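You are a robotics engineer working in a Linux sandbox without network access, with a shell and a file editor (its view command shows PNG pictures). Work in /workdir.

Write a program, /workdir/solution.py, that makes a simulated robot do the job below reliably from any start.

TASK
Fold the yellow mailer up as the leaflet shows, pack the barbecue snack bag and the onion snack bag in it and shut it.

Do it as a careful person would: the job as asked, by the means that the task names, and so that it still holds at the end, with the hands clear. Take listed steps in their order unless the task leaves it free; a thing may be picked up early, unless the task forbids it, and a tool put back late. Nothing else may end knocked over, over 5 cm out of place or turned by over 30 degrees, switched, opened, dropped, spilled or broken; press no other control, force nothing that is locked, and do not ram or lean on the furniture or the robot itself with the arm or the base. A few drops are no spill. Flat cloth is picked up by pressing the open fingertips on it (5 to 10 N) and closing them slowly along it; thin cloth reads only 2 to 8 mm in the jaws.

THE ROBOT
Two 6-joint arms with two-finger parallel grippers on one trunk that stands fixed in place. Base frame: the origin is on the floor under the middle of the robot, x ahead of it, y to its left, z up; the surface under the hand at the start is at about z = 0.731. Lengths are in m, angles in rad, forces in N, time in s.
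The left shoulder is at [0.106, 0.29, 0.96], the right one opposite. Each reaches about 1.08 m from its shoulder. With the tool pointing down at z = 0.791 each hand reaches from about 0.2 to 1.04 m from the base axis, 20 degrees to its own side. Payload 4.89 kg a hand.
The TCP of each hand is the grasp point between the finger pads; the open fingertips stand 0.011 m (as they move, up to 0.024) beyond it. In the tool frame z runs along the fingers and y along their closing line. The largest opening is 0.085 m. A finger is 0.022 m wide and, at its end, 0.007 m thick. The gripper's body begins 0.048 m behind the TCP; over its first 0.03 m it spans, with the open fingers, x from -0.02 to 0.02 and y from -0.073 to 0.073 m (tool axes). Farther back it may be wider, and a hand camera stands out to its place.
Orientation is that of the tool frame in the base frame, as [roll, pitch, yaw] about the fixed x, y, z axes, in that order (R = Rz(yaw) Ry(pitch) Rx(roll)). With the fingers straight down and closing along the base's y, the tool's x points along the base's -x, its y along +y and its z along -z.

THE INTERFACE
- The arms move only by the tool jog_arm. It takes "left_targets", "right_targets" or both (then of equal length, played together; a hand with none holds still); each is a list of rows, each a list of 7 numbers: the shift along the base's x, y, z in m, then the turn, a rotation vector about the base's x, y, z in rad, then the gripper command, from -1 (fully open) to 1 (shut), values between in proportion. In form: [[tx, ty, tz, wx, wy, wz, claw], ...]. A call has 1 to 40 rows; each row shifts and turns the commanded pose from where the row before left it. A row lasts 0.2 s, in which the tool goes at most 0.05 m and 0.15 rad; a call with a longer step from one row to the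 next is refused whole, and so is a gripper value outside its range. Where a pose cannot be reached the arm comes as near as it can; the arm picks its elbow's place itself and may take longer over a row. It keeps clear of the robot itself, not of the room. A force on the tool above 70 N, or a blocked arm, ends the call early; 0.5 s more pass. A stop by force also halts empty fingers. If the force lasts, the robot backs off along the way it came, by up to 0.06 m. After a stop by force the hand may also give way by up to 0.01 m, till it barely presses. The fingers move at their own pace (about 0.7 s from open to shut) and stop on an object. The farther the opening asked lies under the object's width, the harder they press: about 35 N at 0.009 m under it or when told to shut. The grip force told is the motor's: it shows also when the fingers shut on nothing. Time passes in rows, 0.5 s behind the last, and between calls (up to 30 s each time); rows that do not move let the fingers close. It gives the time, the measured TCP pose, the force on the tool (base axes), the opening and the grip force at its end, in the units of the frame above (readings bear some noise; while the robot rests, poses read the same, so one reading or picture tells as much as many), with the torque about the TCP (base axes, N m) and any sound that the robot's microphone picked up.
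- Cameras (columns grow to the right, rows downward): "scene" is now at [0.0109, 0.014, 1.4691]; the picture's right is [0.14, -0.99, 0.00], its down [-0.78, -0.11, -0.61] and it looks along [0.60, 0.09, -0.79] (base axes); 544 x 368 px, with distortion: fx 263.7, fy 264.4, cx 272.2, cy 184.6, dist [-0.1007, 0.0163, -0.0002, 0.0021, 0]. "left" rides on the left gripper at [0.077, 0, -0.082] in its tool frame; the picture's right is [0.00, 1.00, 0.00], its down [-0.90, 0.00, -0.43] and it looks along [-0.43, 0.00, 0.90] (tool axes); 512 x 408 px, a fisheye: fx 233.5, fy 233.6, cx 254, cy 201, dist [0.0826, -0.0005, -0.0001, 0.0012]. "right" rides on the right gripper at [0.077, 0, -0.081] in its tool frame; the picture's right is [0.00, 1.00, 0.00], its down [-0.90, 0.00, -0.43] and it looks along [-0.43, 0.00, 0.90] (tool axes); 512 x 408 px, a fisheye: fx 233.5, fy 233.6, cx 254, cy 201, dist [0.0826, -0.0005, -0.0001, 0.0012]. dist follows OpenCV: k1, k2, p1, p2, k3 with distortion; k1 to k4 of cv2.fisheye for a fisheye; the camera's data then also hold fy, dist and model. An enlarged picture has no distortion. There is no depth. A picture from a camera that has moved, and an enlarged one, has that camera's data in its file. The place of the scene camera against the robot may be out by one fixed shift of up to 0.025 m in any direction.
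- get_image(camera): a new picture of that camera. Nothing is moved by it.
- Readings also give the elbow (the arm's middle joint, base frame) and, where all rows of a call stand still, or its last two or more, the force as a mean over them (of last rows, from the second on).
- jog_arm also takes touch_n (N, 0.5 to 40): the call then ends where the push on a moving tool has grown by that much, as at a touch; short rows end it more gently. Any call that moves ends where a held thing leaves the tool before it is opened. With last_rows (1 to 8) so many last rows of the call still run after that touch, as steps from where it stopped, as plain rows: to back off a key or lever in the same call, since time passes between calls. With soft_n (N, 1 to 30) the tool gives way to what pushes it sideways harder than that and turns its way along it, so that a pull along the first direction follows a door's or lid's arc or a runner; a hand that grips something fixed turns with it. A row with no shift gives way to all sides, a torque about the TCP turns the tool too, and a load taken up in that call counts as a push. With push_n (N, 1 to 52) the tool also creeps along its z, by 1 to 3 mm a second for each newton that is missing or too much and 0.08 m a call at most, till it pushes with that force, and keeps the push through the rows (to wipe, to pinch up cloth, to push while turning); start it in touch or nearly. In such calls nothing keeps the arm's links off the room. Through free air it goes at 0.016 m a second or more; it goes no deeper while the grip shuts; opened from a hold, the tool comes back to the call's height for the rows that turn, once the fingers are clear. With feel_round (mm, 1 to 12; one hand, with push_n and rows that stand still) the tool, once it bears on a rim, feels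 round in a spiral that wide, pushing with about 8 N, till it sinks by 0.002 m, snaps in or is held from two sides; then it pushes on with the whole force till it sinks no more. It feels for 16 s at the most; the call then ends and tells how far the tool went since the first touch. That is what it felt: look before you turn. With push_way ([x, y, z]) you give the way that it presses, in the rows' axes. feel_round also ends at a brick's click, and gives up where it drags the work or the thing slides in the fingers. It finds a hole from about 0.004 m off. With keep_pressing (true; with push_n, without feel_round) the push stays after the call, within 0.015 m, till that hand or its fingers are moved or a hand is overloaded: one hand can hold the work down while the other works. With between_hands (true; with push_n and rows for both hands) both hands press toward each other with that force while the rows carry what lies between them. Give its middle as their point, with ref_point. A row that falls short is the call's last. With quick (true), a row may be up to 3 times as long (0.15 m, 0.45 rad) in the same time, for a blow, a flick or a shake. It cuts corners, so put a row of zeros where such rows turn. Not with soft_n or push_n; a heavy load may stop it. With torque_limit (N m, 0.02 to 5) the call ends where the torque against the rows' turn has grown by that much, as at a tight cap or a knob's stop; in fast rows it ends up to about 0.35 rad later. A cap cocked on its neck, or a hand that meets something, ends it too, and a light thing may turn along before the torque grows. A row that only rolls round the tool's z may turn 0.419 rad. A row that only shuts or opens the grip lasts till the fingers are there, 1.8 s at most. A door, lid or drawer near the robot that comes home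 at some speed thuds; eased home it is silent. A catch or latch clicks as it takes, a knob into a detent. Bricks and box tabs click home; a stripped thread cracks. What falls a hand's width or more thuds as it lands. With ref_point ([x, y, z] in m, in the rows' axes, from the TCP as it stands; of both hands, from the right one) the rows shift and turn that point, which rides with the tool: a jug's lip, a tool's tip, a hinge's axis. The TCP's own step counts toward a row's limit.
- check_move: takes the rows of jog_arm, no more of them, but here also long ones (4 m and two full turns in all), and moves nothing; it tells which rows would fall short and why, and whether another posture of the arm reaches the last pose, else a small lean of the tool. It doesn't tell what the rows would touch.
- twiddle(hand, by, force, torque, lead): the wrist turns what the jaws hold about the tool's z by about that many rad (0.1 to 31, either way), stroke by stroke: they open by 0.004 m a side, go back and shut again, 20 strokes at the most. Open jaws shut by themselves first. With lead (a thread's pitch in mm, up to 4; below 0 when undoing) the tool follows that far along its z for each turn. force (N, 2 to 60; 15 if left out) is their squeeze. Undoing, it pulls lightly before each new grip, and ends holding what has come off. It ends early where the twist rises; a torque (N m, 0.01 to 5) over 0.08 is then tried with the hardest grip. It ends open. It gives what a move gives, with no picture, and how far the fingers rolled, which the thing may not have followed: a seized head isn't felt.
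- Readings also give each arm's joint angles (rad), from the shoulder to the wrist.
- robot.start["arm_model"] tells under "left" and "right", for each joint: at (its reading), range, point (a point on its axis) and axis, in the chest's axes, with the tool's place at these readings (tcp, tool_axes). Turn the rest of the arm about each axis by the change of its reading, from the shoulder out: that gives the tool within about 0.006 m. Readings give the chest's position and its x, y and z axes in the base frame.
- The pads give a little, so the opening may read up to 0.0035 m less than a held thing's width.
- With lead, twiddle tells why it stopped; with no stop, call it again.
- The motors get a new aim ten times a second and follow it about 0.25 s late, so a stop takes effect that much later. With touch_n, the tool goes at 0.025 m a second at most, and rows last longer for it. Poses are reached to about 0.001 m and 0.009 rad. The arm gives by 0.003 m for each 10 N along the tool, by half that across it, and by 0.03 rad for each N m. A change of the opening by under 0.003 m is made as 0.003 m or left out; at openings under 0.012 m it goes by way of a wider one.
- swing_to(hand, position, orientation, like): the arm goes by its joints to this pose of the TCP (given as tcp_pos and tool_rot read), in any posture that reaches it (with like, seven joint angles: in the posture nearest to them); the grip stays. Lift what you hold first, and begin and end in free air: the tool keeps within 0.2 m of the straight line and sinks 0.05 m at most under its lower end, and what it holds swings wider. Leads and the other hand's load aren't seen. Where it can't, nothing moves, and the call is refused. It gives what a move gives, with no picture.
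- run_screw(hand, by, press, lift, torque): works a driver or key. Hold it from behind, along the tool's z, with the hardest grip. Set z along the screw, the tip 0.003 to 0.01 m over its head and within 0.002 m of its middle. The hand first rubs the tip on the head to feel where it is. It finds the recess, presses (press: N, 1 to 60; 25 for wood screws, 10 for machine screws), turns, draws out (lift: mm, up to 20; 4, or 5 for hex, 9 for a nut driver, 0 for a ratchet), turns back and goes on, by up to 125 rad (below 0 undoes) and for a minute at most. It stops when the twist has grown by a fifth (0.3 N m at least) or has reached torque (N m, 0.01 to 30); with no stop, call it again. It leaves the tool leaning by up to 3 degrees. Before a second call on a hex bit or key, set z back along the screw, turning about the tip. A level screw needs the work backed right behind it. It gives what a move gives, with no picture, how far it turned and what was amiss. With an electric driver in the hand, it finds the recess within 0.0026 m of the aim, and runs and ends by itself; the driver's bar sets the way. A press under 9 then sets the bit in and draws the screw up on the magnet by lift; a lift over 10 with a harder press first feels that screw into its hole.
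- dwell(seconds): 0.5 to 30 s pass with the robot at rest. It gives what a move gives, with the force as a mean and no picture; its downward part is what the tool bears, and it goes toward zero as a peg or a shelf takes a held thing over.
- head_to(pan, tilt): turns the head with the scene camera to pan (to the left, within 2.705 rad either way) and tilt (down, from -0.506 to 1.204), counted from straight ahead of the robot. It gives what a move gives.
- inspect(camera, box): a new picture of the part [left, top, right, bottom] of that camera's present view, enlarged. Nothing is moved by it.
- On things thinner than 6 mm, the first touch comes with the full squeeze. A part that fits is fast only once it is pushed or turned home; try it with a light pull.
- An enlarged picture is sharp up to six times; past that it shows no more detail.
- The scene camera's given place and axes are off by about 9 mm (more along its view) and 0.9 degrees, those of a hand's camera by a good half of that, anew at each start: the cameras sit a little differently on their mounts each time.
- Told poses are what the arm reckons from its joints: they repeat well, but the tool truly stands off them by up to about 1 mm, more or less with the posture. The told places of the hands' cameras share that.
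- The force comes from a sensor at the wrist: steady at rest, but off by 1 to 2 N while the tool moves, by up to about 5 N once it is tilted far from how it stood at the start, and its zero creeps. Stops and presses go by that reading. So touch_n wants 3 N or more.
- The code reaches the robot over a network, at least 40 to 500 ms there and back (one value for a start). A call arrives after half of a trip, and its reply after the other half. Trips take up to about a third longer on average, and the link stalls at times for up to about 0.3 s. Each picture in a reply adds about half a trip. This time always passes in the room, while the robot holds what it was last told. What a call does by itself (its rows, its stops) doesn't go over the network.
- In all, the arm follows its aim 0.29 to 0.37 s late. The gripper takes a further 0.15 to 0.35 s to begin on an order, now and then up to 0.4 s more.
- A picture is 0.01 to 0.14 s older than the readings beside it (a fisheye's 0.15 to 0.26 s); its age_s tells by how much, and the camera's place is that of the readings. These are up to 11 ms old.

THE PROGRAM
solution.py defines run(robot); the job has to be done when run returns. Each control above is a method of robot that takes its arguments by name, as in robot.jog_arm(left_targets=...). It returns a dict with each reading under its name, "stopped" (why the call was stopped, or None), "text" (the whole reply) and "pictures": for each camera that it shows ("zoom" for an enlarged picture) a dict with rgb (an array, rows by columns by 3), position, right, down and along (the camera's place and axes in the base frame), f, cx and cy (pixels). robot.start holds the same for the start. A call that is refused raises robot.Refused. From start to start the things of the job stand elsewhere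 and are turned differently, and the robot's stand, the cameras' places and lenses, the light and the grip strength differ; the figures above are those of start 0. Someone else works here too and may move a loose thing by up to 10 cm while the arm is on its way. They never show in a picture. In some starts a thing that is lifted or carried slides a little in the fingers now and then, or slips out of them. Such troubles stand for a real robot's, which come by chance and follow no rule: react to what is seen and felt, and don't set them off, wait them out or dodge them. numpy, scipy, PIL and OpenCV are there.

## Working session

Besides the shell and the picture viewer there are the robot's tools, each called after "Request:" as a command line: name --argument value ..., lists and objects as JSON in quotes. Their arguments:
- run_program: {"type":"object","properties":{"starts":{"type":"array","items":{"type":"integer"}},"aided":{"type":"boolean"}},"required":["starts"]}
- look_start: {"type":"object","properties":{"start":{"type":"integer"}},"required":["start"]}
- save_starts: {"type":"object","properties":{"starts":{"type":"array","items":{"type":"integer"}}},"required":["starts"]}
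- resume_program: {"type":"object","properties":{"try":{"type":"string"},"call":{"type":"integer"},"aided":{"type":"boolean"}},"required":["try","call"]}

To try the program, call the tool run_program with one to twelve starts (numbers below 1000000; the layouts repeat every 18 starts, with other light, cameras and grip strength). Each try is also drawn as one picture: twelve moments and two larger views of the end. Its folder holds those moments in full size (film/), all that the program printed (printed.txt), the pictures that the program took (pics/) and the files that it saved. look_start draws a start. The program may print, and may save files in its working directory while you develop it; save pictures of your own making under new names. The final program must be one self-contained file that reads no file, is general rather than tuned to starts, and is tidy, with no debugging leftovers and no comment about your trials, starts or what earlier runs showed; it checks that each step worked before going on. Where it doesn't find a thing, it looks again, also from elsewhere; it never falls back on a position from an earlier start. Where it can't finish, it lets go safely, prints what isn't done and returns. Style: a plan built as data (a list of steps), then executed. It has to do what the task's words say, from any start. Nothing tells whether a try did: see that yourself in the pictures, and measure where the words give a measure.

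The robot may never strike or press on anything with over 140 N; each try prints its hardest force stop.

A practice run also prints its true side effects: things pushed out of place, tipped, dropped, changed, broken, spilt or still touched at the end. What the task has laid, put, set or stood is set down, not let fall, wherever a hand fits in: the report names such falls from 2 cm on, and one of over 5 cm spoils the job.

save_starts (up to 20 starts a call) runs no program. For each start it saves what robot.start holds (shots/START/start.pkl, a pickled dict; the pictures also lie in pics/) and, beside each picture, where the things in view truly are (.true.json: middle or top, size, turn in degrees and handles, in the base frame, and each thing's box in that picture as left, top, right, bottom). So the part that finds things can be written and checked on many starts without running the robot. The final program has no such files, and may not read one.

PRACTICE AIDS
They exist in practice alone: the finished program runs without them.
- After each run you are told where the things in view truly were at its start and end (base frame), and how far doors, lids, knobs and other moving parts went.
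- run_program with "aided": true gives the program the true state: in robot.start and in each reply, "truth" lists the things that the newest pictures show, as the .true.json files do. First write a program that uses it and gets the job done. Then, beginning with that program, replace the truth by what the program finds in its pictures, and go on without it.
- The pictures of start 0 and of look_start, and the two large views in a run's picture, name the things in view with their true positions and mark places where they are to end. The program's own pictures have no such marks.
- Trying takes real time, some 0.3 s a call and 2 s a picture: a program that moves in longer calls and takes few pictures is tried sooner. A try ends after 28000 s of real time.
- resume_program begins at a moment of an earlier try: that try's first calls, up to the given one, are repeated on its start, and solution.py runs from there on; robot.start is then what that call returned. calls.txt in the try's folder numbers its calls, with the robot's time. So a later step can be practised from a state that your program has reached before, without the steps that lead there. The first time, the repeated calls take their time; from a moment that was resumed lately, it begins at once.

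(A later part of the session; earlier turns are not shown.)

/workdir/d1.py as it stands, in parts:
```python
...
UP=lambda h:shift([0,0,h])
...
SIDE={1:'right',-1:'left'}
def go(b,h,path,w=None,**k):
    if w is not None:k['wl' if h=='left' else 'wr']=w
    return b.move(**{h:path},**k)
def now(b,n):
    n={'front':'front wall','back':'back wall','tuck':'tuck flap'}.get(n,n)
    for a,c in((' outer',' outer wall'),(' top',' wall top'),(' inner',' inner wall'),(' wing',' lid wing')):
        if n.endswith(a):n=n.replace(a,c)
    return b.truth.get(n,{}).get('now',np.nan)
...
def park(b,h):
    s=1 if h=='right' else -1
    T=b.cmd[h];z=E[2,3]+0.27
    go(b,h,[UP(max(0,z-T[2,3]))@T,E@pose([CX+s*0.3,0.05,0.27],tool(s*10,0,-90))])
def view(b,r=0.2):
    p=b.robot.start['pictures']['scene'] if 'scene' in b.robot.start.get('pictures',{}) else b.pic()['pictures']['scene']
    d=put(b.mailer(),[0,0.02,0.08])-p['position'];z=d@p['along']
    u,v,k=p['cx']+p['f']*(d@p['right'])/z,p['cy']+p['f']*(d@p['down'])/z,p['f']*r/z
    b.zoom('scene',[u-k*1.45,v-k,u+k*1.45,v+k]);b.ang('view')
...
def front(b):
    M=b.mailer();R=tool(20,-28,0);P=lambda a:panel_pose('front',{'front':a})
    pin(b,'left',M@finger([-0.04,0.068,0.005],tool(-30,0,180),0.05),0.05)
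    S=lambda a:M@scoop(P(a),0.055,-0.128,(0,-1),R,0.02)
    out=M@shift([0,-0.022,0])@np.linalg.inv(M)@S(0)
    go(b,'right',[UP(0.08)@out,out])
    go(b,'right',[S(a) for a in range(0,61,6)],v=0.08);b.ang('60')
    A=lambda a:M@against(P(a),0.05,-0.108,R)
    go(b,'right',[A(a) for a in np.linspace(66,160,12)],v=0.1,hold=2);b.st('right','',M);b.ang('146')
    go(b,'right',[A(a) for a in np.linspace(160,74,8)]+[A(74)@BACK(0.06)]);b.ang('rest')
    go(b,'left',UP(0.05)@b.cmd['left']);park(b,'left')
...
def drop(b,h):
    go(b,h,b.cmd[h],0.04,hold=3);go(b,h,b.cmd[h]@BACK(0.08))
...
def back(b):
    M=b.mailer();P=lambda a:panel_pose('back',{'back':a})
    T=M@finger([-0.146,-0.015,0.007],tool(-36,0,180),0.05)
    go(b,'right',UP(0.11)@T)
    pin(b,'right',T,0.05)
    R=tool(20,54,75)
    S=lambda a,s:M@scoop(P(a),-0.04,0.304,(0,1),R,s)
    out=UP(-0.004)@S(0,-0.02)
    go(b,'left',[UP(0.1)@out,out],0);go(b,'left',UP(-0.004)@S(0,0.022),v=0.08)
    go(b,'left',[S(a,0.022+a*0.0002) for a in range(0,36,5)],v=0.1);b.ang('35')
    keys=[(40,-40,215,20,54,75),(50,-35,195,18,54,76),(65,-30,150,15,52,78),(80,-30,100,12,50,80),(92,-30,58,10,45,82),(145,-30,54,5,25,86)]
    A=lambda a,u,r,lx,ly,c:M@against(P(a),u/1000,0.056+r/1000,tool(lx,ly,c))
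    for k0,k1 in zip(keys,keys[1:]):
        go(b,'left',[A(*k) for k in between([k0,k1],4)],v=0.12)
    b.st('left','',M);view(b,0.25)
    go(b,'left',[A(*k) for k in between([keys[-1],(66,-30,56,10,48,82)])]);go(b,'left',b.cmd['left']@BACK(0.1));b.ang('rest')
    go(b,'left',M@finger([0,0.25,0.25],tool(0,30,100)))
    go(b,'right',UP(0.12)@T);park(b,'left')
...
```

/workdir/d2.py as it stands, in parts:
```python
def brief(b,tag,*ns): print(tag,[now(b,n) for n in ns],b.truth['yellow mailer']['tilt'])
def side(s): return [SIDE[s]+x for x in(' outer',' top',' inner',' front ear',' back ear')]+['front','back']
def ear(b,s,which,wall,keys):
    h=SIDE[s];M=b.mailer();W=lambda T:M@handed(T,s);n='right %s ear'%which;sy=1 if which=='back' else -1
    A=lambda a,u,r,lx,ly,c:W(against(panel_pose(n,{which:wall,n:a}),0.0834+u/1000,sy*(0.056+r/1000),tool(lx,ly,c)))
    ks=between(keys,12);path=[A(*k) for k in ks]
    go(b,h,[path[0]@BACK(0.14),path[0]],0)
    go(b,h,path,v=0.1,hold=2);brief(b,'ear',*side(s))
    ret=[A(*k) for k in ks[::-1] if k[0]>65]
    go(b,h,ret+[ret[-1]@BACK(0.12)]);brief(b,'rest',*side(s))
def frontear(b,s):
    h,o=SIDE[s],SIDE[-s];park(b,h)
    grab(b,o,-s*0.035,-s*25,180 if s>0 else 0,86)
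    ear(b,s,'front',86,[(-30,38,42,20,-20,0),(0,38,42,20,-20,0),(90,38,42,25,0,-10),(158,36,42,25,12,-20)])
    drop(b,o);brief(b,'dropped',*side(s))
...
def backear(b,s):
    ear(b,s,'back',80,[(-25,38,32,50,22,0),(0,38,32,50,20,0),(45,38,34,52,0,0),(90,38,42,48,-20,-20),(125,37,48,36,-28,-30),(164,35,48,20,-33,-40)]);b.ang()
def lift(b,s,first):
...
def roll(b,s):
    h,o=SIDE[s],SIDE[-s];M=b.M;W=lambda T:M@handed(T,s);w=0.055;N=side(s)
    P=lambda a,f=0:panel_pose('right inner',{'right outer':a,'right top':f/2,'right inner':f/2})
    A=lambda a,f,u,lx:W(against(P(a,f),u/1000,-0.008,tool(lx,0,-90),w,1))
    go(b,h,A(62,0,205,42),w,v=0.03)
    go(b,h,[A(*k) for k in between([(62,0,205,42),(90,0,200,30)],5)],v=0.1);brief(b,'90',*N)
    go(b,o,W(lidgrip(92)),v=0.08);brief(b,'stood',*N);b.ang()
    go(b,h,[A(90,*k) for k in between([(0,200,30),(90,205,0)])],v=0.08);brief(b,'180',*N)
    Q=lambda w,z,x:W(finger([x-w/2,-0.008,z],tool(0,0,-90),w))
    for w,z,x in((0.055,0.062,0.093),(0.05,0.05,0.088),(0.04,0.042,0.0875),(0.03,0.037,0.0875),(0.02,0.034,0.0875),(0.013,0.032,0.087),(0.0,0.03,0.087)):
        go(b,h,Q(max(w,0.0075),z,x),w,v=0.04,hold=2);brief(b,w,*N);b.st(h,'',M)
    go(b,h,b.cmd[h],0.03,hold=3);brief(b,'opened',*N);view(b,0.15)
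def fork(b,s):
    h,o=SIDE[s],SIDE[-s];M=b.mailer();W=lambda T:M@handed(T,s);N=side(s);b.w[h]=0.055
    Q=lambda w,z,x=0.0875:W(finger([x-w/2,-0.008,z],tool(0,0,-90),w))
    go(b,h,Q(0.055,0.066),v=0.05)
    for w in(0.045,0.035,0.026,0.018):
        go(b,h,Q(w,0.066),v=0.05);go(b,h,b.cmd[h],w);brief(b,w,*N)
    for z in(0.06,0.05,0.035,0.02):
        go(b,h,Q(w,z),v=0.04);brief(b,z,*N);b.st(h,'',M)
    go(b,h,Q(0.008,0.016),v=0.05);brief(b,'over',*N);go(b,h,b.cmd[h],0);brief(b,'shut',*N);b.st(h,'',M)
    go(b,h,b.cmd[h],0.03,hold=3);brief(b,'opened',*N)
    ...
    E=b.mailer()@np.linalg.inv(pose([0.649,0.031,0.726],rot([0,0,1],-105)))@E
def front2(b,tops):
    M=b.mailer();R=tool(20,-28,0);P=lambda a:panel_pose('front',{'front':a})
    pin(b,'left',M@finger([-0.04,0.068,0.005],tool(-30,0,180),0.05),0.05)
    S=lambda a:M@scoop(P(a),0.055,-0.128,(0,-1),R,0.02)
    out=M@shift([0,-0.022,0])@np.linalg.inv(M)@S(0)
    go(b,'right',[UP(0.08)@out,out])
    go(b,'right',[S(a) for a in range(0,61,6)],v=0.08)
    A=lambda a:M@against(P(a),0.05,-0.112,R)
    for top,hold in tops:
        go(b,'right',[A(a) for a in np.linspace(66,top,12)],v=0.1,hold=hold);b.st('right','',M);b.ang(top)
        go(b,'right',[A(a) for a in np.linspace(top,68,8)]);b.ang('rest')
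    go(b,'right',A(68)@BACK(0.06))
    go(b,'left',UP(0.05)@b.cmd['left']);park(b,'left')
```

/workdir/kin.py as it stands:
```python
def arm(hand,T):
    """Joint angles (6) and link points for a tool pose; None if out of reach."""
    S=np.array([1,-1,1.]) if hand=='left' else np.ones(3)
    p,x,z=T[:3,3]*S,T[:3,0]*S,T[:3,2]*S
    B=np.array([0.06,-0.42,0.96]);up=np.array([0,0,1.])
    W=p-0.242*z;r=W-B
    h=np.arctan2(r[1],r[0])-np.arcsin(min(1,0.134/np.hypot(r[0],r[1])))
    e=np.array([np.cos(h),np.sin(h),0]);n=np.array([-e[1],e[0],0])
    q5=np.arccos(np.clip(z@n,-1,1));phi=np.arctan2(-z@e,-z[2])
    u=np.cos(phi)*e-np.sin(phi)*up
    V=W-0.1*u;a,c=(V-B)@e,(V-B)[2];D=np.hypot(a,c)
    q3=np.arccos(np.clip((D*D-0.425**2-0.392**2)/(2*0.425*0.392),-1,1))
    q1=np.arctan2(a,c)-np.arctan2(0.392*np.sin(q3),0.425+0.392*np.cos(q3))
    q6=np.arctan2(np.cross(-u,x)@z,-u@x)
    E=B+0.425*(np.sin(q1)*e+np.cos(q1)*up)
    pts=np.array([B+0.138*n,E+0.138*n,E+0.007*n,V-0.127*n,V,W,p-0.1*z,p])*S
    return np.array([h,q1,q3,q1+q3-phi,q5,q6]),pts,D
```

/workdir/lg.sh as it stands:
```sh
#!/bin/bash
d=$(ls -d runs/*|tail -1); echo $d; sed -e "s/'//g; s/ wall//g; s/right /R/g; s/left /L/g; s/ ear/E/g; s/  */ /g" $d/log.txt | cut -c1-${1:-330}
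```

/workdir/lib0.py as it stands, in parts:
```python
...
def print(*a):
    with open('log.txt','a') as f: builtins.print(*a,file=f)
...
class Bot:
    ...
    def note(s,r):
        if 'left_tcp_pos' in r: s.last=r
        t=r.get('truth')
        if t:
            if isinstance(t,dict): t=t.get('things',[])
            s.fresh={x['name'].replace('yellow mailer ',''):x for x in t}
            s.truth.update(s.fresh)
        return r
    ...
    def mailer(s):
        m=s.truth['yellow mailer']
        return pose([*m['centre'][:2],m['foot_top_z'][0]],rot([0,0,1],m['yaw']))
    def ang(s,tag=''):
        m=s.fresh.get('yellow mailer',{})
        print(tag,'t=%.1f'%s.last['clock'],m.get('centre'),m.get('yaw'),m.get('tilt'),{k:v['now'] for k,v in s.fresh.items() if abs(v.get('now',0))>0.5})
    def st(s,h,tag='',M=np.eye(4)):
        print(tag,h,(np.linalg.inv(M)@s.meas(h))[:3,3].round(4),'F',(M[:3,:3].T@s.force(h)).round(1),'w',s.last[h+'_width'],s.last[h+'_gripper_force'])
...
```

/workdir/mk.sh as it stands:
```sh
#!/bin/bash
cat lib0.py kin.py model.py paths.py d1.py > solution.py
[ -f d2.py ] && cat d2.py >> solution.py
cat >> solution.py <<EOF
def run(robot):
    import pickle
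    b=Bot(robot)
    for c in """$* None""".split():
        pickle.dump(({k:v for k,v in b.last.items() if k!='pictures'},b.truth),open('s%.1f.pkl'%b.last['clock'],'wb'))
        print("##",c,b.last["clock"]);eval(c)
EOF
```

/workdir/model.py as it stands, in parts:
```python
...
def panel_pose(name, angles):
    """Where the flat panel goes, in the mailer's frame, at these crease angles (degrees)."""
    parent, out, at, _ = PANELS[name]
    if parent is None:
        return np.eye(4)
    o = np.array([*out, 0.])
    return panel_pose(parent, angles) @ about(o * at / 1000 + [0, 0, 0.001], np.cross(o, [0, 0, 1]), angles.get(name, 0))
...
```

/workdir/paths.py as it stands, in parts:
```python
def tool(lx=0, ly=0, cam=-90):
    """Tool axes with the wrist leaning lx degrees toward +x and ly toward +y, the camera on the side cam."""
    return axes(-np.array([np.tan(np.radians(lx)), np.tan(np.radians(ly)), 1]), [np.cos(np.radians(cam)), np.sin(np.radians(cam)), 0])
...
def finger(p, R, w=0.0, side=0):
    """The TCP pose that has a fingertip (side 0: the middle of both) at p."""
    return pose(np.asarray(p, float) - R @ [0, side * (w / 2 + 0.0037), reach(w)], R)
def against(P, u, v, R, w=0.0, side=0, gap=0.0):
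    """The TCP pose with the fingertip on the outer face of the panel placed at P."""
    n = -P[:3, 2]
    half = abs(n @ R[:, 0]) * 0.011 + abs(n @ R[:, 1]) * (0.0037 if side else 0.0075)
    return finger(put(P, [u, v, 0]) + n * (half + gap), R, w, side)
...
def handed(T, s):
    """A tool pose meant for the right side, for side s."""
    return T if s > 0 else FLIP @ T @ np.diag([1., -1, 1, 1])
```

Request:
run_program --starts '[31,49]' --aided true

```text
start 31: the program ran to its end; ended at 69 s after 25 calls; force stops 0; side effects: none; picture: runs/029_start31/film.png
truly, at the start (base frame, m): yellow mailer middle [0.649, 0.031, 0.731], turned -105.0 degrees; barbecue snack bag middle [0.675, -0.269, 0.797], turned 85.0 degrees; yellow mailer inside top [0.653, 0.03, 0.732], turned -105.0 degrees; onion snack bag middle [0.609, -0.263, 0.797], turned 85.0 degrees; bag spout middle [0.771, -0.448, 0.763], turned -96.0 degrees; spacer sleeve middle [0.818, -0.523, 0.798], turned -96.0 degrees; yellow mailer left front ear middle [0.589, 0.158, 0.731], turned to -0.0 degrees (shut 90.0, open 0.0); yellow mailer left outer wall middle [0.68, 0.149, 0.731], turned to -0.0 degrees (shut 90.0, open 0.0); wooden bag holder middle [0.642, -0.266, 0.754], turned 85.0 degrees; yellow mailer left wall top middle [0.689, 0.186, 0.731], turned to 0.0 degrees (shut 90.0, open 0.0); yellow mailer left inner wall middle [0.699, 0.222, 0.731], turned to 0.0 degrees (shut 90.0, open 0.0); yellow mailer front wall middle [0.561, 0.054, 0.731], turned to 0.0 degrees (shut 90.0, open 0.0); yellow mailer left back ear middle [0.764, 0.113, 0.731], turned to 0.0 degrees (shut 90.0, open 0.0); ring arm middle [0.724, -0.641, 0.738], turned -6.0 degrees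; yellow mailer back wall middle [0.738, 0.008, 0.731], turned to -0.0 degrees (shut 90.0, open 0.0); spill dish middle [0.926, -0.495, 0.743], turned -96.0 degrees
truly, at the end (base frame, m): yellow mailer middle [0.599, 0.107, 0.731], turned -93.0 degrees; barbecue snack bag middle [0.675, -0.269, 0.797], turned 85.0 degrees; yellow mailer inside top [0.603, 0.107, 0.732], turned -93.0 degrees; onion snack bag middle [0.609, -0.263, 0.797], turned 85.0 degrees; yellow mailer right front ear middle [0.525, 0.008, 0.767], turned to -39.1 degrees (shut 90.0, open 0.0); yellow mailer front wall middle [0.546, 0.11, 0.767], turned to 94.5 degrees (shut 90.0, open 0.0); yellow mailer right outer wall middle [0.593, -0.014, 0.731], turned to 0.2 degrees (shut 90.0, open 0.0); yellow mailer right wall top middle [0.591, -0.053, 0.731], turned to 0.0 degrees (shut 90.0, open 0.0); yellow mailer left front ear middle [0.536, 0.214, 0.767], turned to -39.1 degrees (shut 90.0, open 0.0); yellow mailer right inner wall middle [0.589, -0.09, 0.732], turned to 0.0 degrees (shut 90.0, open 0.0); yellow mailer right back ear middle [0.684, -0.006, 0.731], turned to 0.2 degrees (shut 90.0, open 0.0); yellow mailer left outer wall middle [0.606, 0.229, 0.731], turned to 0.2 degrees (shut 90.0, open 0.0); yellow mailer back wall middle [0.691, 0.103, 0.731], turned to 0.0 degrees (shut 90.0, open 0.0); yellow mailer left wall top middle [0.608, 0.267, 0.731], turned to -0.1 degrees (shut 90.0, open 0.0); yellow mailer left inner wall middle [0.61, 0.305, 0.732], turned to -0.1 degrees (shut 90.0, open 0.0); yellow mailer left back ear middle [0.695, 0.211, 0.732], turned to 1.4 degrees (shut 90.0, open 0.0)
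truly, parts that move: yellow mailer left front ear turns from 90 (shut) to 0 (open) degrees: -0 at the start, -76.6 to -0 on the way, -39.1 at the end; yellow mailer left outer wall turns from 90 (shut) to 0 (open) degrees: -0 at the start, -0 to 0.3 on the way, 0.2 at the end; yellow mailer left wall top turns from 90 (shut) to 0 (open) degrees: 0 at the start, -0.1 to 0 on the way, -0.1 at the end; yellow mailer left inner wall turns from 90 (shut) to 0 (open) degrees: 0 at the start, -0.1 to 0 on the way, -0.1 at the end; yellow mailer front wall turns from 90 (shut) to 0 (open) degrees: 0 at the start, 0 to 164.7 on the way, 94.5 at the end; yellow mailer left back ear turns from 90 (shut) to 0 (open) degrees: 0 at the start, 0 to 1.4 on the way, 1.4 at the end; yellow mailer back wall turns from 90 (shut) to 0 (open) degrees: -0 at the start, -0 to 0.3 on the way, 0 at the end; yellow mailer right front ear turns from 90 (shut) to 0 (open) degrees: -0 at the start, -76.6 to -0 on the way, -39.1 at the end

start 49: the program ran to its end; ended at 72 s after 25 calls; force stops 0; side effects: none; picture: runs/029_start49/film.png
truly, at the start (base frame, m): yellow mailer middle [0.649, 0.031, 0.734], turned -105.0 degrees; barbecue snack bag middle [0.675, -0.269, 0.799], turned 85.0 degrees; yellow mailer inside top [0.653, 0.03, 0.735], turned -105.0 degrees; onion snack bag middle [0.609, -0.263, 0.799], turned 85.0 degrees; yellow mailer left inner wall middle [0.699, 0.222, 0.734], turned to 0.0 degrees (shut 90.0, open 0.0); yellow mailer left wall top middle [0.689, 0.186, 0.734], turned to 0.0 degrees (shut 90.0, open 0.0); yellow mailer left outer wall middle [0.68, 0.149, 0.734], turned to -0.0 degrees (shut 90.0, open 0.0); yellow mailer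 left back ear middle [0.764, 0.113, 0.734], turned to 0.0 degrees (shut 90.0, open 0.0); wooden bag holder middle [0.642, -0.266, 0.757], turned 85.0 degrees; yellow mailer left front ear middle [0.589, 0.158, 0.734], turned to -0.0 degrees (shut 90.0, open 0.0); bag spout middle [0.771, -0.448, 0.766], turned -96.0 degrees; yellow mailer left lid wing middle [0.853, 0.086, 0.734], turned to 0.0 degrees (shut 90.0, open 0.0); spacer sleeve middle [0.818, -0.523, 0.8], turned -96.0 degrees; yellow mailer right inner wall middle [0.599, -0.161, 0.734], turned to 0.0 degrees (shut 90.0, open 0.0); yellow mailer back wall middle [0.738, 0.008, 0.734], turned to -0.0 degrees (shut 90.0, open 0.0); yellow mailer front wall middle [0.561, 0.054, 0.734], turned to 0.0 degrees (shut 90.0, open 0.0)
truly, at the end (base frame, m): yellow mailer middle [0.598, 0.11, 0.734], turned -93.0 degrees; barbecue snack bag middle [0.675, -0.269, 0.799], turned 85.0 degrees; yellow mailer inside top [0.602, 0.109, 0.735], turned -93.0 degrees; onion snack bag middle [0.609, -0.263, 0.799], turned 85.0 degrees; yellow mailer right front ear middle [0.523, 0.011, 0.769], turned to -39.3 degrees (shut 90.0, open 0.0); yellow mailer front wall middle [0.545, 0.113, 0.769], turned to 94.7 degrees (shut 90.0, open 0.0); yellow mailer right outer wall middle [0.591, -0.012, 0.734], turned to 0.1 degrees (shut 90.0, open 0.0); yellow mailer right wall top middle [0.589, -0.051, 0.734], turned to 0.0 degrees (shut 90.0, open 0.0); yellow mailer left front ear middle [0.535, 0.216, 0.769], turned to -39.3 degrees (shut 90.0, open 0.0); yellow mailer right inner wall middle [0.587, -0.088, 0.734], turned to -0.0 degrees (shut 90.0, open 0.0); yellow mailer right back ear middle [0.682, -0.004, 0.734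], turned to 0.1 degrees (shut 90.0, open 0.0); yellow mailer back wall middle [0.69, 0.104, 0.734], turned to -0.0 degrees (shut 90.0, open 0.0); yellow mailer left outer wall middle [0.605, 0.231, 0.734], turned to 0.2 degrees (shut 90.0, open 0.0); yellow mailer left wall top middle [0.607, 0.27, 0.734], turned to -0.1 degrees (shut 90.0, open 0.0); yellow mailer left inner wall middle [0.609, 0.307, 0.734], turned to -0.1 degrees (shut 90.0, open 0.0); yellow mailer left back ear middle [0.694, 0.212, 0.734], turned to 1.3 degrees (shut 90.0, open 0.0)
truly, parts that move: yellow mailer left inner wall turns from 90 (shut) to 0 (open) degrees: 0 at the start, -0.1 to 0 on the way, -0.1 at the end; yellow mailer left wall top turns from 90 (shut) to 0 (open) degrees: 0 at the start, -0.1 to 0 on the way, -0.1 at the end; yellow mailer left outer wall turns from 90 (shut) to 0 (open) degrees: -0 at the start, -0 to 0.2 on the way, 0.2 at the end; yellow mailer left back ear turns from 90 (shut) to 0 (open) degrees: 0 at the start, 0 to 1.3 on the way, 1.3 at the end; yellow mailer left front ear turns from 90 (shut) to 0 (open) degrees: -0 at the start, -76.2 to -0 on the way, -39.3 at the end; yellow mailer left lid wing turns from 90 (shut) to 0 (open) degrees: 0 at the start, 0 to 0.1 on the way, 0.1 at the end; yellow mailer right inner wall turns from 90 (shut) to 0 (open) degrees: 0 at the start, 0 to 0 on the way, -0 at the end; yellow mailer back wall turns from 90 (shut) to 0 (open) degrees: -0 at the start, -0 to 0.2 on the way, -0 at the end
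```

```bash
cd /workdir && for d in $(ls -d runs/*|tail -2); do sed -e "s/'//g; s/ wall//g; s/right /R/g; s/left /L/g; s/ ear/E/g; s/  */ /g" $d/log.txt | cut -c1-150; done
```

```text
## view(b,0.3) 0.0
view t=0.0 [0.649, 0.031, 0.731] -105.0 0 {}
## frame(b) 0.0
[0.649 0.031 0.73 ] [0.642, -0.266, 0.754]
## cage(b) 0.0
caged t=9.3 [0.595, 0.108, 0.731] -95.0 0 {}
## front2(b,[(140,2),(140,30),(165,2),(172,2),(178,2)]) 10.5
pin L[-0.0507 0.0684 0.0247] F [ 0.5 -5.5 18.7] w 0.0515 5.0
 R[ 0.0579 -0.0272 0.062 ] F [ 1.5 -2.4 1. ] w 0.0 24.0
140 t=27.9 [0.598, 0.108, 0.731] -94.0 0 {front: 136.6}
rest t=30.3 [0.598, 0.108, 0.731] -94.0 0 {front: 73.0}
 R[ 0.0577 -0.0274 0.0619] F [ 0.3 -2.4 1. ] w 0.0 24.2
140 t=40.3 [0.598, 0.108, 0.731] -94.0 0 {front: 136.5}
rest t=42.7 [0.598, 0.108, 0.731] -94.0 0 {front: 80.5}
 R[ 0.0576 -0.0141 0.0459] F [-0.5 -4.4 10.8] w 0.0 19.9
165 t=46.4 [0.6, 0.107, 0.731] -93.0 0 {RfrontE: -44.7, front: 155.8, LbackE: 1.4, LfrontE: -44.7}
rest t=48.8 [0.6, 0.107, 0.731] -93.0 0 {LbackE: 1.4, RfrontE: -25.7, front: 86.7, LfrontE: -25.7}
 R[ 0.0572 -0.0134 0.0396] F [ 0.3 -8. 10.2] w 0.0 20.1
172 t=52.4 [0.6, 0.107, 0.731] -93.0 0 {RfrontE: -72.7, front: 163.0, LbackE: 1.4, LfrontE: -72.7}
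rest t=54.8 [0.6, 0.107, 0.731] -93.0 0 {LbackE: 1.4, RfrontE: -35.2, front: 91.3, LfrontE: -35.2}
 R[ 0.0578 -0.0127 0.038 ] F [ 3.2 -11.1 17.3] w 0.0 19.8
178 t=58.4 [0.6, 0.107, 0.731] -93.0 0 {RfrontE: -76.6, front: 164.7, LbackE: 1.4, LfrontE: -76.6}
rest t=60.9 [0.6, 0.107, 0.731] -93.0 0 {RfrontE: -39.1, LbackE: 1.4, front: 94.6, LfrontE: -39.1}
 > [stopped in row 2 (Lhand): the held thing Lthe tool; the commanded pose is now the measured one]
## None 68.7
## view(b,0.3) 0.0
view t=0.0 [0.649, 0.031, 0.734] -105.0 0 {}
## frame(b) 0.0
[0.649 0.031 0.733] [0.642, -0.266, 0.757]
## cage(b) 0.0
caged t=9.6 [0.594, 0.11, 0.734] -95.0 0 {}
## front2(b,[(140,2),(140,30),(165,2),(172,2),(178,2)]) 11.1
pin L[-0.05 0.0679 0.0243] F [-0.2 -3. 17.7] w 0.0512 3.8
 R[ 0.0575 -0.0279 0.0615] F [ 0.3 -2.3 1.3] w 0.0 24.6
140 t=28.8 [0.597, 0.11, 0.734] -94.0 0 {front: 135.0}
rest t=31.4 [0.597, 0.11, 0.734] -94.0 0 {front: 72.8}
 R[ 0.0574 -0.0282 0.0612] F [ 0.3 -2.8 0.9] w 0.0 23.6
140 t=41.8 [0.597, 0.11, 0.734] -94.0 0 {front: 135.1}
rest t=44.5 [0.597, 0.11, 0.734] -94.0 0 {front: 79.6}
 R[ 0.0571 -0.0158 0.0452] F [ 1.2 -6. 10.1] w 0.0 20.1
165 t=48.2 [0.598, 0.11, 0.734] -93.0 0 {RfrontE: -41.1, front: 154.9, LbackE: 1.3, LfrontE: -41.1}
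rest t=51.0 [0.598, 0.11, 0.734] -93.0 0 {LbackE: 1.3, RfrontE: -24.9, front: 86.7, LfrontE: -24.9}
 R[ 0.0571 -0.0141 0.0384] F [ 1.4 -7.6 9.5] w 0.0 19.8
172 t=54.8 [0.598, 0.11, 0.734] -93.0 0 {RfrontE: -72.3, front: 162.8, LbackE: 1.3, LfrontE: -72.3}
rest t=57.3 [0.598, 0.11, 0.734] -93.0 0 {LbackE: 1.3, RfrontE: -35.3, front: 91.5, LfrontE: -35.3}
 R[ 0.0576 -0.0134 0.037 ] F [ 2.5 -10. 16.8] w 0.0 20.6
178 t=61.1 [0.598, 0.11, 0.734] -93.0 0 {RfrontE: -76.2, front: 164.5, LbackE: 1.3, LfrontE: -76.2}
rest t=63.6 [0.598, 0.11, 0.734] -93.0 0 {RfrontE: -39.3, LbackE: 1.3, front: 94.7, LfrontE: -39.3}
 > [stopped in row 2 (Lhand): the held thing Lthe tool; the commanded pose is now the measured one]
## None 72.0
```

```bash
cd /workdir && grep " 42.7 s" runs/029_start31/calls.txt; cat >> d2.py <<'EOF'
def creep(b):
    global E
    E=UP(0.004)@E
    M=b.mailer();R=tool(20,-28,0);P=lambda a:panel_pose('front',{'front':a})
    A=lambda a:M@against(P(a),0.05,-0.112,R)
    for t in(8,15,30,30):
        go(b,'right',[A(a) for a in np.linspace(66,140,12)],v=0.1);b.note(b.robot.dwell(seconds=t));b.st('right','',M);b.ang(t)
        go(b,'right',[A(a) for a in np.linspace(140,68,8)]);b.ang('rest')
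    for i in range(3): b.note(b.robot.dwell(seconds=30));b.ang('wait')
EOF
./mk.sh 'view(b) creep(b)'
```

```text
15 42.7 s jog_arm
```

Request:
resume_program --try "029_start31" --call 15 --aided true

```text
start 31: the program ran to its end; ended at 244 s after 17 calls; force stops 0; side effects: order is still touched; order back is still touched; picture: runs/030_start31/film.png
truly, at the start (base frame, m): yellow mailer middle [0.649, 0.031, 0.731], turned -105.0 degrees; barbecue snack bag middle [0.675, -0.269, 0.797], turned 85.0 degrees; yellow mailer inside top [0.653, 0.03, 0.732], turned -105.0 degrees; onion snack bag middle [0.609, -0.263, 0.797], turned 85.0 degrees; bag spout middle [0.771, -0.448, 0.763], turned -96.0 degrees; spacer sleeve middle [0.818, -0.523, 0.798], turned -96.0 degrees; yellow mailer left front ear middle [0.589, 0.158, 0.731], turned to -0.0 degrees (shut 90.0, open 0.0); yellow mailer left outer wall middle [0.68, 0.149, 0.731], turned to -0.0 degrees (shut 90.0, open 0.0); wooden bag holder middle [0.642, -0.266, 0.754], turned 85.0 degrees; yellow mailer left wall top middle [0.689, 0.186, 0.731], turned to 0.0 degrees (shut 90.0, open 0.0); yellow mailer left inner wall middle [0.699, 0.222, 0.731], turned to 0.0 degrees (shut 90.0, open 0.0); yellow mailer front wall middle [0.561, 0.054, 0.731], turned to 0.0 degrees (shut 90.0, open 0.0); yellow mailer left back ear middle [0.764, 0.113, 0.731], turned to 0.0 degrees (shut 90.0, open 0.0); ring arm middle [0.724, -0.641, 0.738], turned -6.0 degrees; yellow mailer back wall middle [0.738, 0.008, 0.731], turned to -0.0 degrees (shut 90.0, open 0.0); spill dish middle [0.926, -0.495, 0.743], turned -96.0 degrees
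truly, at the end (base frame, m): yellow mailer middle [0.598, 0.108, 0.731], turned -94.0 degrees; barbecue snack bag middle [0.675, -0.269, 0.797], turned 85.0 degrees; yellow mailer inside top [0.602, 0.108, 0.732], turned -94.0 degrees; onion snack bag middle [0.609, -0.263, 0.797], turned 85.0 degrees; yellow mailer back wall middle [0.69, 0.102, 0.731], turned to -0.0 degrees (shut 90.0, open 0.0); yellow mailer left back ear middle [0.695, 0.21, 0.731], turned to 0.0 degrees (shut 90.0, open 0.0); yellow mailer right front ear middle [0.53, 0.004, 0.765], turned to -1.2 degrees (shut 90.0, open 0.0); yellow mailer front wall middle [0.537, 0.112, 0.767], turned to 82.5 degrees (shut 90.0, open 0.0); yellow mailer left outer wall middle [0.606, 0.23, 0.731], turned to 0.0 degrees (shut 90.0, open 0.0); yellow mailer lid middle [0.78, 0.095, 0.731], turned to 0.0 degrees (shut 90.0, open 0.0); yellow mailer left lid wing middle [0.788, 0.2, 0.731], turned to 0.0 degrees (shut 90.0, open 0.0); yellow mailer left wall top middle [0.609, 0.268, 0.731], turned to 0.0 degrees (shut 90.0, open 0.0); yellow mailer right outer wall middle [0.59, -0.014, 0.731], turned to -0.0 degrees (shut 90.0, open 0.0); yellow mailer left front ear middle [0.544, 0.22, 0.765], turned to -1.2 degrees (shut 90.0, open 0.0); yellow mailer right wall top middle [0.587, -0.052, 0.731], turned to 0.0 degrees (shut 90.0, open 0.0); yellow mailer right back ear middle [0.681, -0.006, 0.731], turned to 0.0 degrees (shut 90.0, open 0.0)
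truly, parts that move: yellow mailer left front ear turns from 90 (shut) to 0 (open) degrees: -0 at the start, -2.8 to -0 on the way, -1.2 at the end; yellow mailer left outer wall turns from 90 (shut) to 0 (open) degrees: -0 at the start, -0 to -0 on the way, 0 at the end; yellow mailer left wall top turns from 90 (shut) to 0 (open) degrees: 0 at the start, 0 to 0 on the way, 0 at the end; yellow mailer left inner wall turns from 90 (shut) to 0 (open) degrees: 0 at the start, 0 to 0 on the way, 0 at the end; yellow mailer front wall turns from 90 (shut) to 0 (open) degrees: 0 at the start, 0 to 138.8 on the way, 82.5 at the end; yellow mailer left back ear turns from 90 (shut) to 0 (open) degrees: 0 at the start, 0 to 0 on the way, 0 at the end; yellow mailer back wall turns from 90 (shut) to 0 (open) degrees: -0 at the start, -0 to 0.3 on the way, -0 at the end; yellow mailer right front ear turns from 90 (shut) to 0 (open) degrees: -0 at the start, -2.8 to -0 on the way, -1.2 at the end
```

```bash
cd /workdir && ./lg.sh 200
```

```text
runs/030_start31
## view(b) 42.7
view t=42.7 [0.598, 0.108, 0.731] -94.0 0 {front: 80.5}
## creep(b) 42.7
 R[ 0.058 -0.0278 0.0619] F [ 1.2 -3.1 1.3] w 0.0 24.0
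8 t=55.2 [0.598, 0.108, 0.731] -94.0 0 {RfrontE: -2.1, front: 138.4, LfrontE: -2.1}
rest t=57.7 [0.598, 0.108, 0.731] -94.0 0 {RfrontE: -1.3, front: 82.2, LfrontE: -1.3}
 R[ 0.0579 -0.028 0.0614] F [ 1.7 -3.3 1.2] w 0.0 24.4
15 t=76.6 [0.598, 0.108, 0.731] -94.0 0 {RfrontE: -2.8, front: 138.8, LfrontE: -2.8}
rest t=79.0 [0.598, 0.108, 0.731] -94.0 0 {RfrontE: -1.2, front: 82.5, LfrontE: -1.2}
 R[ 0.0581 -0.0285 0.0613] F [ 1.5 -3.1 1.6] w 0.0 24.1
30 t=112.9 [0.598, 0.108, 0.731] -94.0 0 {RfrontE: -2.6, front: 138.7, LfrontE: -2.6}
rest t=115.3 [0.598, 0.108, 0.731] -94.0 0 {RfrontE: -1.2, front: 82.5, LfrontE: -1.2}
 R[ 0.0589 -0.028 0.0614] F [ 0.5 -2.8 1.9] w 0.0 23.9
30 t=149.2 [0.598, 0.108, 0.731] -94.0 0 {RfrontE: -2.7, front: 138.8, LfrontE: -2.7}
rest t=151.7 [0.598, 0.108, 0.731] -94.0 0 {RfrontE: -1.2, front: 82.5, LfrontE: -1.2}
wait t=182.4 [0.598, 0.108, 0.731] -94.0 0 {RfrontE: -1.2, front: 82.5, LfrontE: -1.2}
wait t=213.1 [0.598, 0.108, 0.731] -94.0 0 {RfrontE: -1.2, front: 82.5, LfrontE: -1.2}
wait t=243.8 [0.598, 0.108, 0.731] -94.0 0 {RfrontE: -1.2, front: 82.5, LfrontE: -1.2}
## None 243.8
```

```bash
cd /workdir && python3 - <<'EOF'
import re
s=open('d1.py').read()
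s=s.replace("np.linspace(66,160,12)],v=0.1,hold=2)","np.linspace(66,156,12)],v=0.1);wait(b,6)").replace("np.linspace(160,74,8)]+[A(74)","np.linspace(156,80,8)]+[A(80)")
s=s.replace("(145,-30,54,5,25,86)]","(149,-30,54,5,25,86)]").replace("b.st('left','',M);view(b,0.25)","wait(b,6);b.st('left','',M);view(b,0.25)").replace("(66,-30,56,10,48,82)","(74,-30,56,10,48,82)")
s=s.replace("def now(b,n):","def wait(b,t): b.note(b.robot.dwell(seconds=t))\ndef now(b,n):")
open('d1.py','w').write(s)
s=open('d2.py').read()
s=s.replace("go(b,h,path,v=0.1,hold=2);brief(b,'ear'","go(b,h,path,v=0.1);wait(b,5);brief(b,'ear'").replace("(158,36,42,25,12,-20)","(148,36,42,25,12,-20)").replace("(164,35,48,20,-33,-40)","(156,35,48,22,-33,-40)")
a=s.index("    Q=lambda w,z,x:W(finger([x-w/2");c=s.index("def fork")
s=s[:a]+s[c:]
s=s[:s.index("def front2")]
open('d2.py','w').write(s)
EOF
./mk.sh 'view(b,0.3) frame(b) cage(b) front(b) turn1(b) back(b) view(b) turn2(b) view(b) frontear(b,-1) holdlid(b,-1) backear(b,-1) lift(b,-1,1) roll(b,-1) fork(b,-1) view(b,0.15)'
```

```text
(no output)
```

Request:
run_program --starts '[13]' --aided true

```text
start 13: the program ran to its end; ended at 220 s after 99 calls; force stops 0; side effects: order lid is still touched; order right dust is still touched; picture: runs/031_start13/film.png
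truly, at the start (base frame, m): yellow mailer middle [0.649, 0.031, 0.727], turned -105.0 degrees; barbecue snack bag middle [0.675, -0.269, 0.793], turned 85.0 degrees; yellow mailer inside top [0.653, 0.03, 0.728], turned -105.0 degrees; onion snack bag middle [0.609, -0.263, 0.793], turned 85.0 degrees; bag spout middle [0.771, -0.448, 0.759], turned -96.0 degrees; yellow mailer left front ear middle [0.589, 0.158, 0.727], turned to -0.0 degrees (shut 90.0, open 0.0); yellow mailer front wall middle [0.561, 0.054, 0.727], turned to 0.0 degrees (shut 90.0, open 0.0); wooden bag holder middle [0.642, -0.266, 0.75], turned 85.0 degrees; spacer sleeve middle [0.818, -0.523, 0.794], turned -96.0 degrees; yellow mailer left outer wall middle [0.68, 0.149, 0.727], turned to -0.0 degrees (shut 90.0, open 0.0); yellow mailer left wall top middle [0.689, 0.186, 0.727], turned to 0.0 degrees (shut 90.0, open 0.0); yellow mailer left inner wall middle [0.699, 0.222, 0.727], turned to 0.0 degrees (shut 90.0, open 0.0); yellow mailer right front ear middle [0.535, -0.051, 0.727], turned to -0.0 degrees (shut 90.0, open 0.0); yellow mailer left back ear middle [0.764, 0.113, 0.727], turned to 0.0 degrees (shut 90.0, open 0.0); yellow mailer right inner wall middle [0.599, -0.161, 0.727], turned to 0.0 degrees (shut 90.0, open 0.0); yellow mailer back wall middle [0.738, 0.008, 0.727], turned to -0.0 degrees (shut 90.0, open 0.0)
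truly, at the end (base frame, m): yellow mailer middle [0.619, 0.111, 0.728], turned -96.0 degrees; barbecue snack bag middle [0.675, -0.269, 0.793], turned 85.0 degrees; yellow mailer inside top [0.623, 0.11, 0.729], turned -96.0 degrees; onion snack bag middle [0.609, -0.263, 0.793], turned 85.0 degrees; yellow mailer left inner wall middle [0.628, 0.19, 0.765], turned to 104.4 degrees (shut 90.0, open 0.0); yellow mailer left outer wall middle [0.628, 0.196, 0.764], turned to 89.7 degrees (shut 90.0, open 0.0); yellow mailer left front ear middle [0.595, 0.198, 0.763], turned to 89.5 degrees (shut 90.0, open 0.0); yellow mailer left wall top middle [0.628, 0.194, 0.8], turned to 73.2 degrees (shut 90.0, open 0.0); yellow mailer left back ear middle [0.658, 0.191, 0.761], turned to 89.5 degrees (shut 90.0, open 0.0); yellow mailer right lid wing middle [0.66, 0.001, 0.855], turned to -0.6 degrees (shut 90.0, open 0.0); yellow mailer lid middle [0.671, 0.105, 0.854], turned to 1.0 degrees (shut 90.0, open 0.0); yellow mailer tuck flap middle [0.668, 0.106, 0.942], turned to 1.0 degrees (shut 90.0, open 0.0); yellow mailer front wall middle [0.561, 0.117, 0.763], turned to 86.0 degrees (shut 90.0, open 0.0); yellow mailer back wall middle [0.674, 0.105, 0.764], turned to 91.1 degrees (shut 90.0, open 0.0); yellow mailer left lid wing middle [0.683, 0.209, 0.855], turned to -0.2 degrees (shut 90.0, open 0.0); yellow mailer right back ear middle [0.663, -0.003, 0.762], turned to -1.1 degrees (shut 90.0, open 0.0)
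truly, parts that move: yellow mailer left front ear turns from 90 (shut) to 0 (open) degrees: -0 at the start, -27.4 to 147.6 on the way, 89.5 at the end; yellow mailer front wall turns from 90 (shut) to 0 (open) degrees: 0 at the start, 0 to 149.3 on the way, 86 at the end; yellow mailer left outer wall turns from 90 (shut) to 0 (open) degrees: -0 at the start, -0 to 90.3 on the way, 89.7 at the end; yellow mailer left wall top turns from 90 (shut) to 0 (open) degrees: 0 at the start, 0 to 101.1 on the way, 73.2 at the end; yellow mailer left inner wall turns from 90 (shut) to 0 (open) degrees: 0 at the start, 0 to 104.4 on the way, 104.4 at the end; yellow mailer right front ear turns from 90 (shut) to 0 (open) degrees: -0 at the start, -27.4 to -0 on the way, -11.9 at the end; yellow mailer left back ear turns from 90 (shut) to 0 (open) degrees: 0 at the start, -12.8 to 155.5 on the way, 89.5 at the end; yellow mailer right inner wall turns from 90 (shut) to 0 (open) degrees: 0 at the start, 0 to 0 on the way, 0 at the end
```

```bash
cd /workdir && ./lg.sh 200 | grep -v "^ t=\|^\[\[\|^ \[\|^grab\|^pin\|^carried"
```

```text
runs/031_start13
## view(b,0.3) 0.0
view t=0.0 [0.649, 0.031, 0.727] -105.0 0 {}
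## frame(b) 0.0
[0.649 0.031 0.726] [0.642, -0.266, 0.75]
## cage(b) 0.0
caged t=8.7 [0.595, 0.108, 0.728] -95.0 0 {}
## front(b) 9.9
60 t=21.8 [0.597, 0.108, 0.728] -94.0 0 {front: 61.0}
 R[ 0.0577 -0.0231 0.0487] F [ 0.1 -3.6 3.7] w 0.0 11.0
146 t=31.5 [0.597, 0.108, 0.727] -94.0 0 {RfrontE: -27.4, front: 149.3, LfrontE: -27.4}
rest t=34.3 [0.597, 0.108, 0.727] -94.0 0 {RfrontE: -11.9, front: 87.5, LfrontE: -11.9}
 > [stopped in row 2 (Lhand): the held thing Lthe tool; the commanded pose is now the measured one]
## turn1(b) 40.8
## back(b) 59.7
35 t=75.1 [0.661, 0.104, 0.728] 29.0 0 {tuck flap: 4.7, LfrontE: -11.9, lid: 12.8, front: 87.5, back: 25.1}
 L[-0.0276 0.0218 0.0543] F [0.3 1.1 2.7] w 0.0 16.9
view t=92.3 [0.662, 0.104, 0.728] 29.0 0 {back: 146.8, LbackE: -12.8, LfrontE: -11.9, lid: 1.0, front: 87.4, RbackE: -12.8}
rest t=96.7 [0.662, 0.104, 0.728] 29.0 0 {LfrontE: -11.9, LbackE: -1.1, lid: 1.1, tuck flap: 1.0, back: 84.2, front: 87.4, RbackE: -1.1}
 > [stopped in row 3 (Rhand): the held thing Lthe tool; the commanded pose is now the measured one]
## view(b) 105.1
view t=105.1 [0.662, 0.104, 0.727] 29.0 0 {LfrontE: -11.9, LbackE: -1.1, lid: 1.1, front: 87.4, tuck flap: 1.0, back: 84.1, RfrontE: -11.9}
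## turn2(b) 105.1
## view(b) 123.5
view t=123.5 [0.618, 0.111, 0.727] -96.0 0 {RfrontE: -11.9, front: 87.0, tuck flap: 1.0, RbackE: -1.1, lid: 1.1, back: 82.9}
## frontear(b,-1) 123.5
ear [0.1, 0.4, -0.0, 147.4, -1.1, 85.7, 82.8] 0
rest [0.1, 0.4, -0.0, 86.1, -1.1, 85.8, 82.8] 0
dropped [0.1, 0.4, -0.0, 86.1, -1.1, 85.8, 82.7] 0
## holdlid(b,-1) 152.8
lid held t=161.2 [0.619, 0.11, 0.728] -96.0 0 {lid: 0.7, tuck flap: 1.0, RbackE: -1.1, back: 81.5, LfrontE: 86.1, LbackE: -1.1}
## backear(b,-1) 161.2
ear [0.1, 0.4, -0.0, 86.1, 155.5, 85.8, 80.2] 0
rest [0.1, 0.4, -0.0, 86.1, 91.2, 85.8, 80.6] 0
## lift(b,-1,1) 177.0
tilted t=183.1 [0.62, 0.11, 0.747] -96.0 6 {tuck flap: 1.0, RbackE: -1.1, back: 78.8, Router: 1.9, LfrontE: 86.1, Rtop: 0.7}
view t=183.1 [0.62, 0.11, 0.747] -96.0 6 {tuck flap: 1.0, RbackE: -1.1, back: 78.8, Router: 1.9, LfrontE: 86.1, Rtop: 0.7}
scooped t=185.7 [0.62, 0.112, 0.728] -96.0 0 {Linner: 6.9, Ltop: 7.4, tuck flap: 1.0, Louter: 14.6, RbackE: -1.1, back: 81.8, LfrontE: 86.1, LbackE: 91.1}
50 t=187.7 [0.619, 0.111, 0.728] -96.0 0 {Linner: 7.7, Ltop: 8.3, tuck flap: 1.0, Louter: 43.7, LfrontE: 86.1, LbackE: 91.1, RbackE: -1.1, back: 81.8}
## roll(b,-1) 187.7
90 [85.0, 6.6, 6.1, 88.9, 91.1, 85.4, 81.5] 0
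stood [85.8, 5.7, 5.3, 89.0, 91.1, 85.4, 90.9] 0
180 [90.2, 71.9, 13.1, 89.8, 91.1, 85.4, 91.0] 0
## fork(b,-1) 196.7
0.045 [89.2, 90.7, 9.3, 89.4, 91.1, 85.4, 91.0] 0
0.035 [89.1, 93.7, 8.6, 89.4, 91.1, 85.4, 91.0] 0
0.026 [89.6, 97.9, 9.1, 89.5, 91.1, 85.5, 91.0] 0
0.018 [89.0, 99.7, 11.2, 89.8, 90.2, 85.8, 91.0] 0
 > [stopped in row 1 (Lhand): the held thing Lthe tool; the commanded pose is now the measured one]
0.06 [89.4, 100.6, 33.8, 90.3, 90.1, 86.0, 91.0] 0
 L[-0.0786 -0.0082 0.0855] F [-0. -1.8 3.7] w 0.0171 1.1
0.05 [89.6, 100.8, 52.5, 90.1, 90.0, 86.1, 91.1] 0
 L[-0.0784 -0.0076 0.0745] F [ 0.3 -0.3 3.3] w 0.0171 0.8
0.035 [89.8, 100.9, 63.1, 89.5, 89.9, 86.1, 91.1] 0
 L[-0.0784 -0.0079 0.0588] F [-0.3 -0.7 1.3] w 0.0168 0.6
0.02 [89.8, 101.1, 63.9, 89.5, 89.8, 86.1, 91.1] 0
 L[-0.0775 -0.0068 0.0482] F [2.7 0.5 9.8] w 0.0193 4.6
over [89.5, 100.3, 65.3, 89.5, 89.5, 86.1, 91.1] 0
shut [89.4, 91.0, 77.4, 89.5, 89.5, 86.1, 91.0] 0
 L[-0.0809 -0.0068 0.045 ] F [ 7. -1.9 10.5] w 0.0171 16.8
opened [89.7, 73.2, 104.4, 89.5, 89.5, 86.0, 91.1] 0
## view(b,0.15) 219.5
view t=219.5 [0.619, 0.111, 0.728] -96.0 0 {Linner: 104.4, Louter: 89.7, LfrontE: 89.5, Ltop: 73.2, LbackE: 89.5, Rlid wing: -0.6, lid: 1.0, tuck flap: 1.0, front: 86.0, back: 91.1, RbackE: -1.1}
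## None 219.5
```

```bash
cd /workdir && ls runs/031_start13/ runs/031_start13/pics | tail -22 | tr '\n' ' '; tail -9 runs/031_start13/calls.txt; grep -il "click" runs/031_start13/* 2>/dev/null
```

```text
s9.9.pkl solution.py  runs/031_start13/pics: 000_left.json 000_left.png 000_right.json 000_right.png 000_scene.json 000_scene.png 001_zoom.json 001_zoom.png 050_zoom.json 050_zoom.png 059_zoom.json 059_zoom.png 069_zoom.json 069_zoom.png 098_zoom.json 098_zoom.png 126_zoom.json 126_zoom.png 91 209.0 s jog_arm
92 209.9 s jog_arm
93 211.1 s jog_arm
94 212.3 s jog_arm
95 213.4 s jog_arm
96 215.2 s jog_arm
97 216.5 s jog_arm
98 219.5 s jog_arm
99 219.6 s inspect
```

View /workdir/runs/031_start13/pics/126_zoom.png

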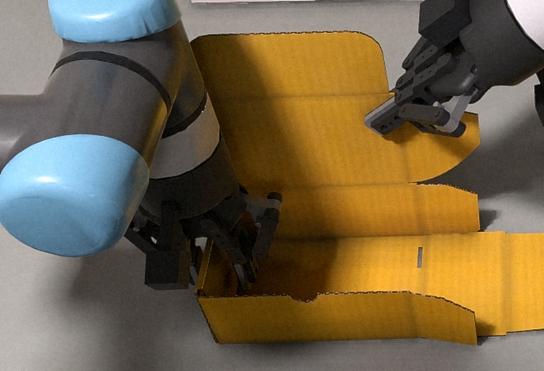

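```bash
cd /workdir && cat >> d2.py <<'EOF'
def seat(b,s):
    h,o=SIDE[s],SIDE[-s];M=b.mailer();W=lambda T:M@handed(T,s);N=side(s);b.w[h]=0.03
    Q=lambda w,z,x=0.0875:W(finger([x-w/2,-0.008,z],tool(0,0,-90),w))
    print(b.last['text'])
    go(b,h,Q(0.008,0.035));r=go(b,h,b.cmd[h],0,hold=4);brief(b,'shut',*N);b.st(h,'',M);print(r['text'],[k for k in r])
    go(b,h,b.cmd[h],0.03,hold=3);brief(b,'opened',*N)
    go(b,h,Q(0.008,0.085));go(b,h,b.cmd[h],0,hold=3);brief(b,'above',*N)
    for z in(0.074,0.072,0.070,0.068):
        r=go(b,h,Q(0.008,z),v=0.02,hold=2);brief(b,z,*N);b.st(h,'',M)
    wait(b,4);go(b,h,Q(0.008,0.12));brief(b,'off',*N)
    park(b,h);drop(b,o);park(b,o);view(b,0.12)
EOF
./mk.sh 'view(b) seat(b,-1)'
```

```text
(no output)
```

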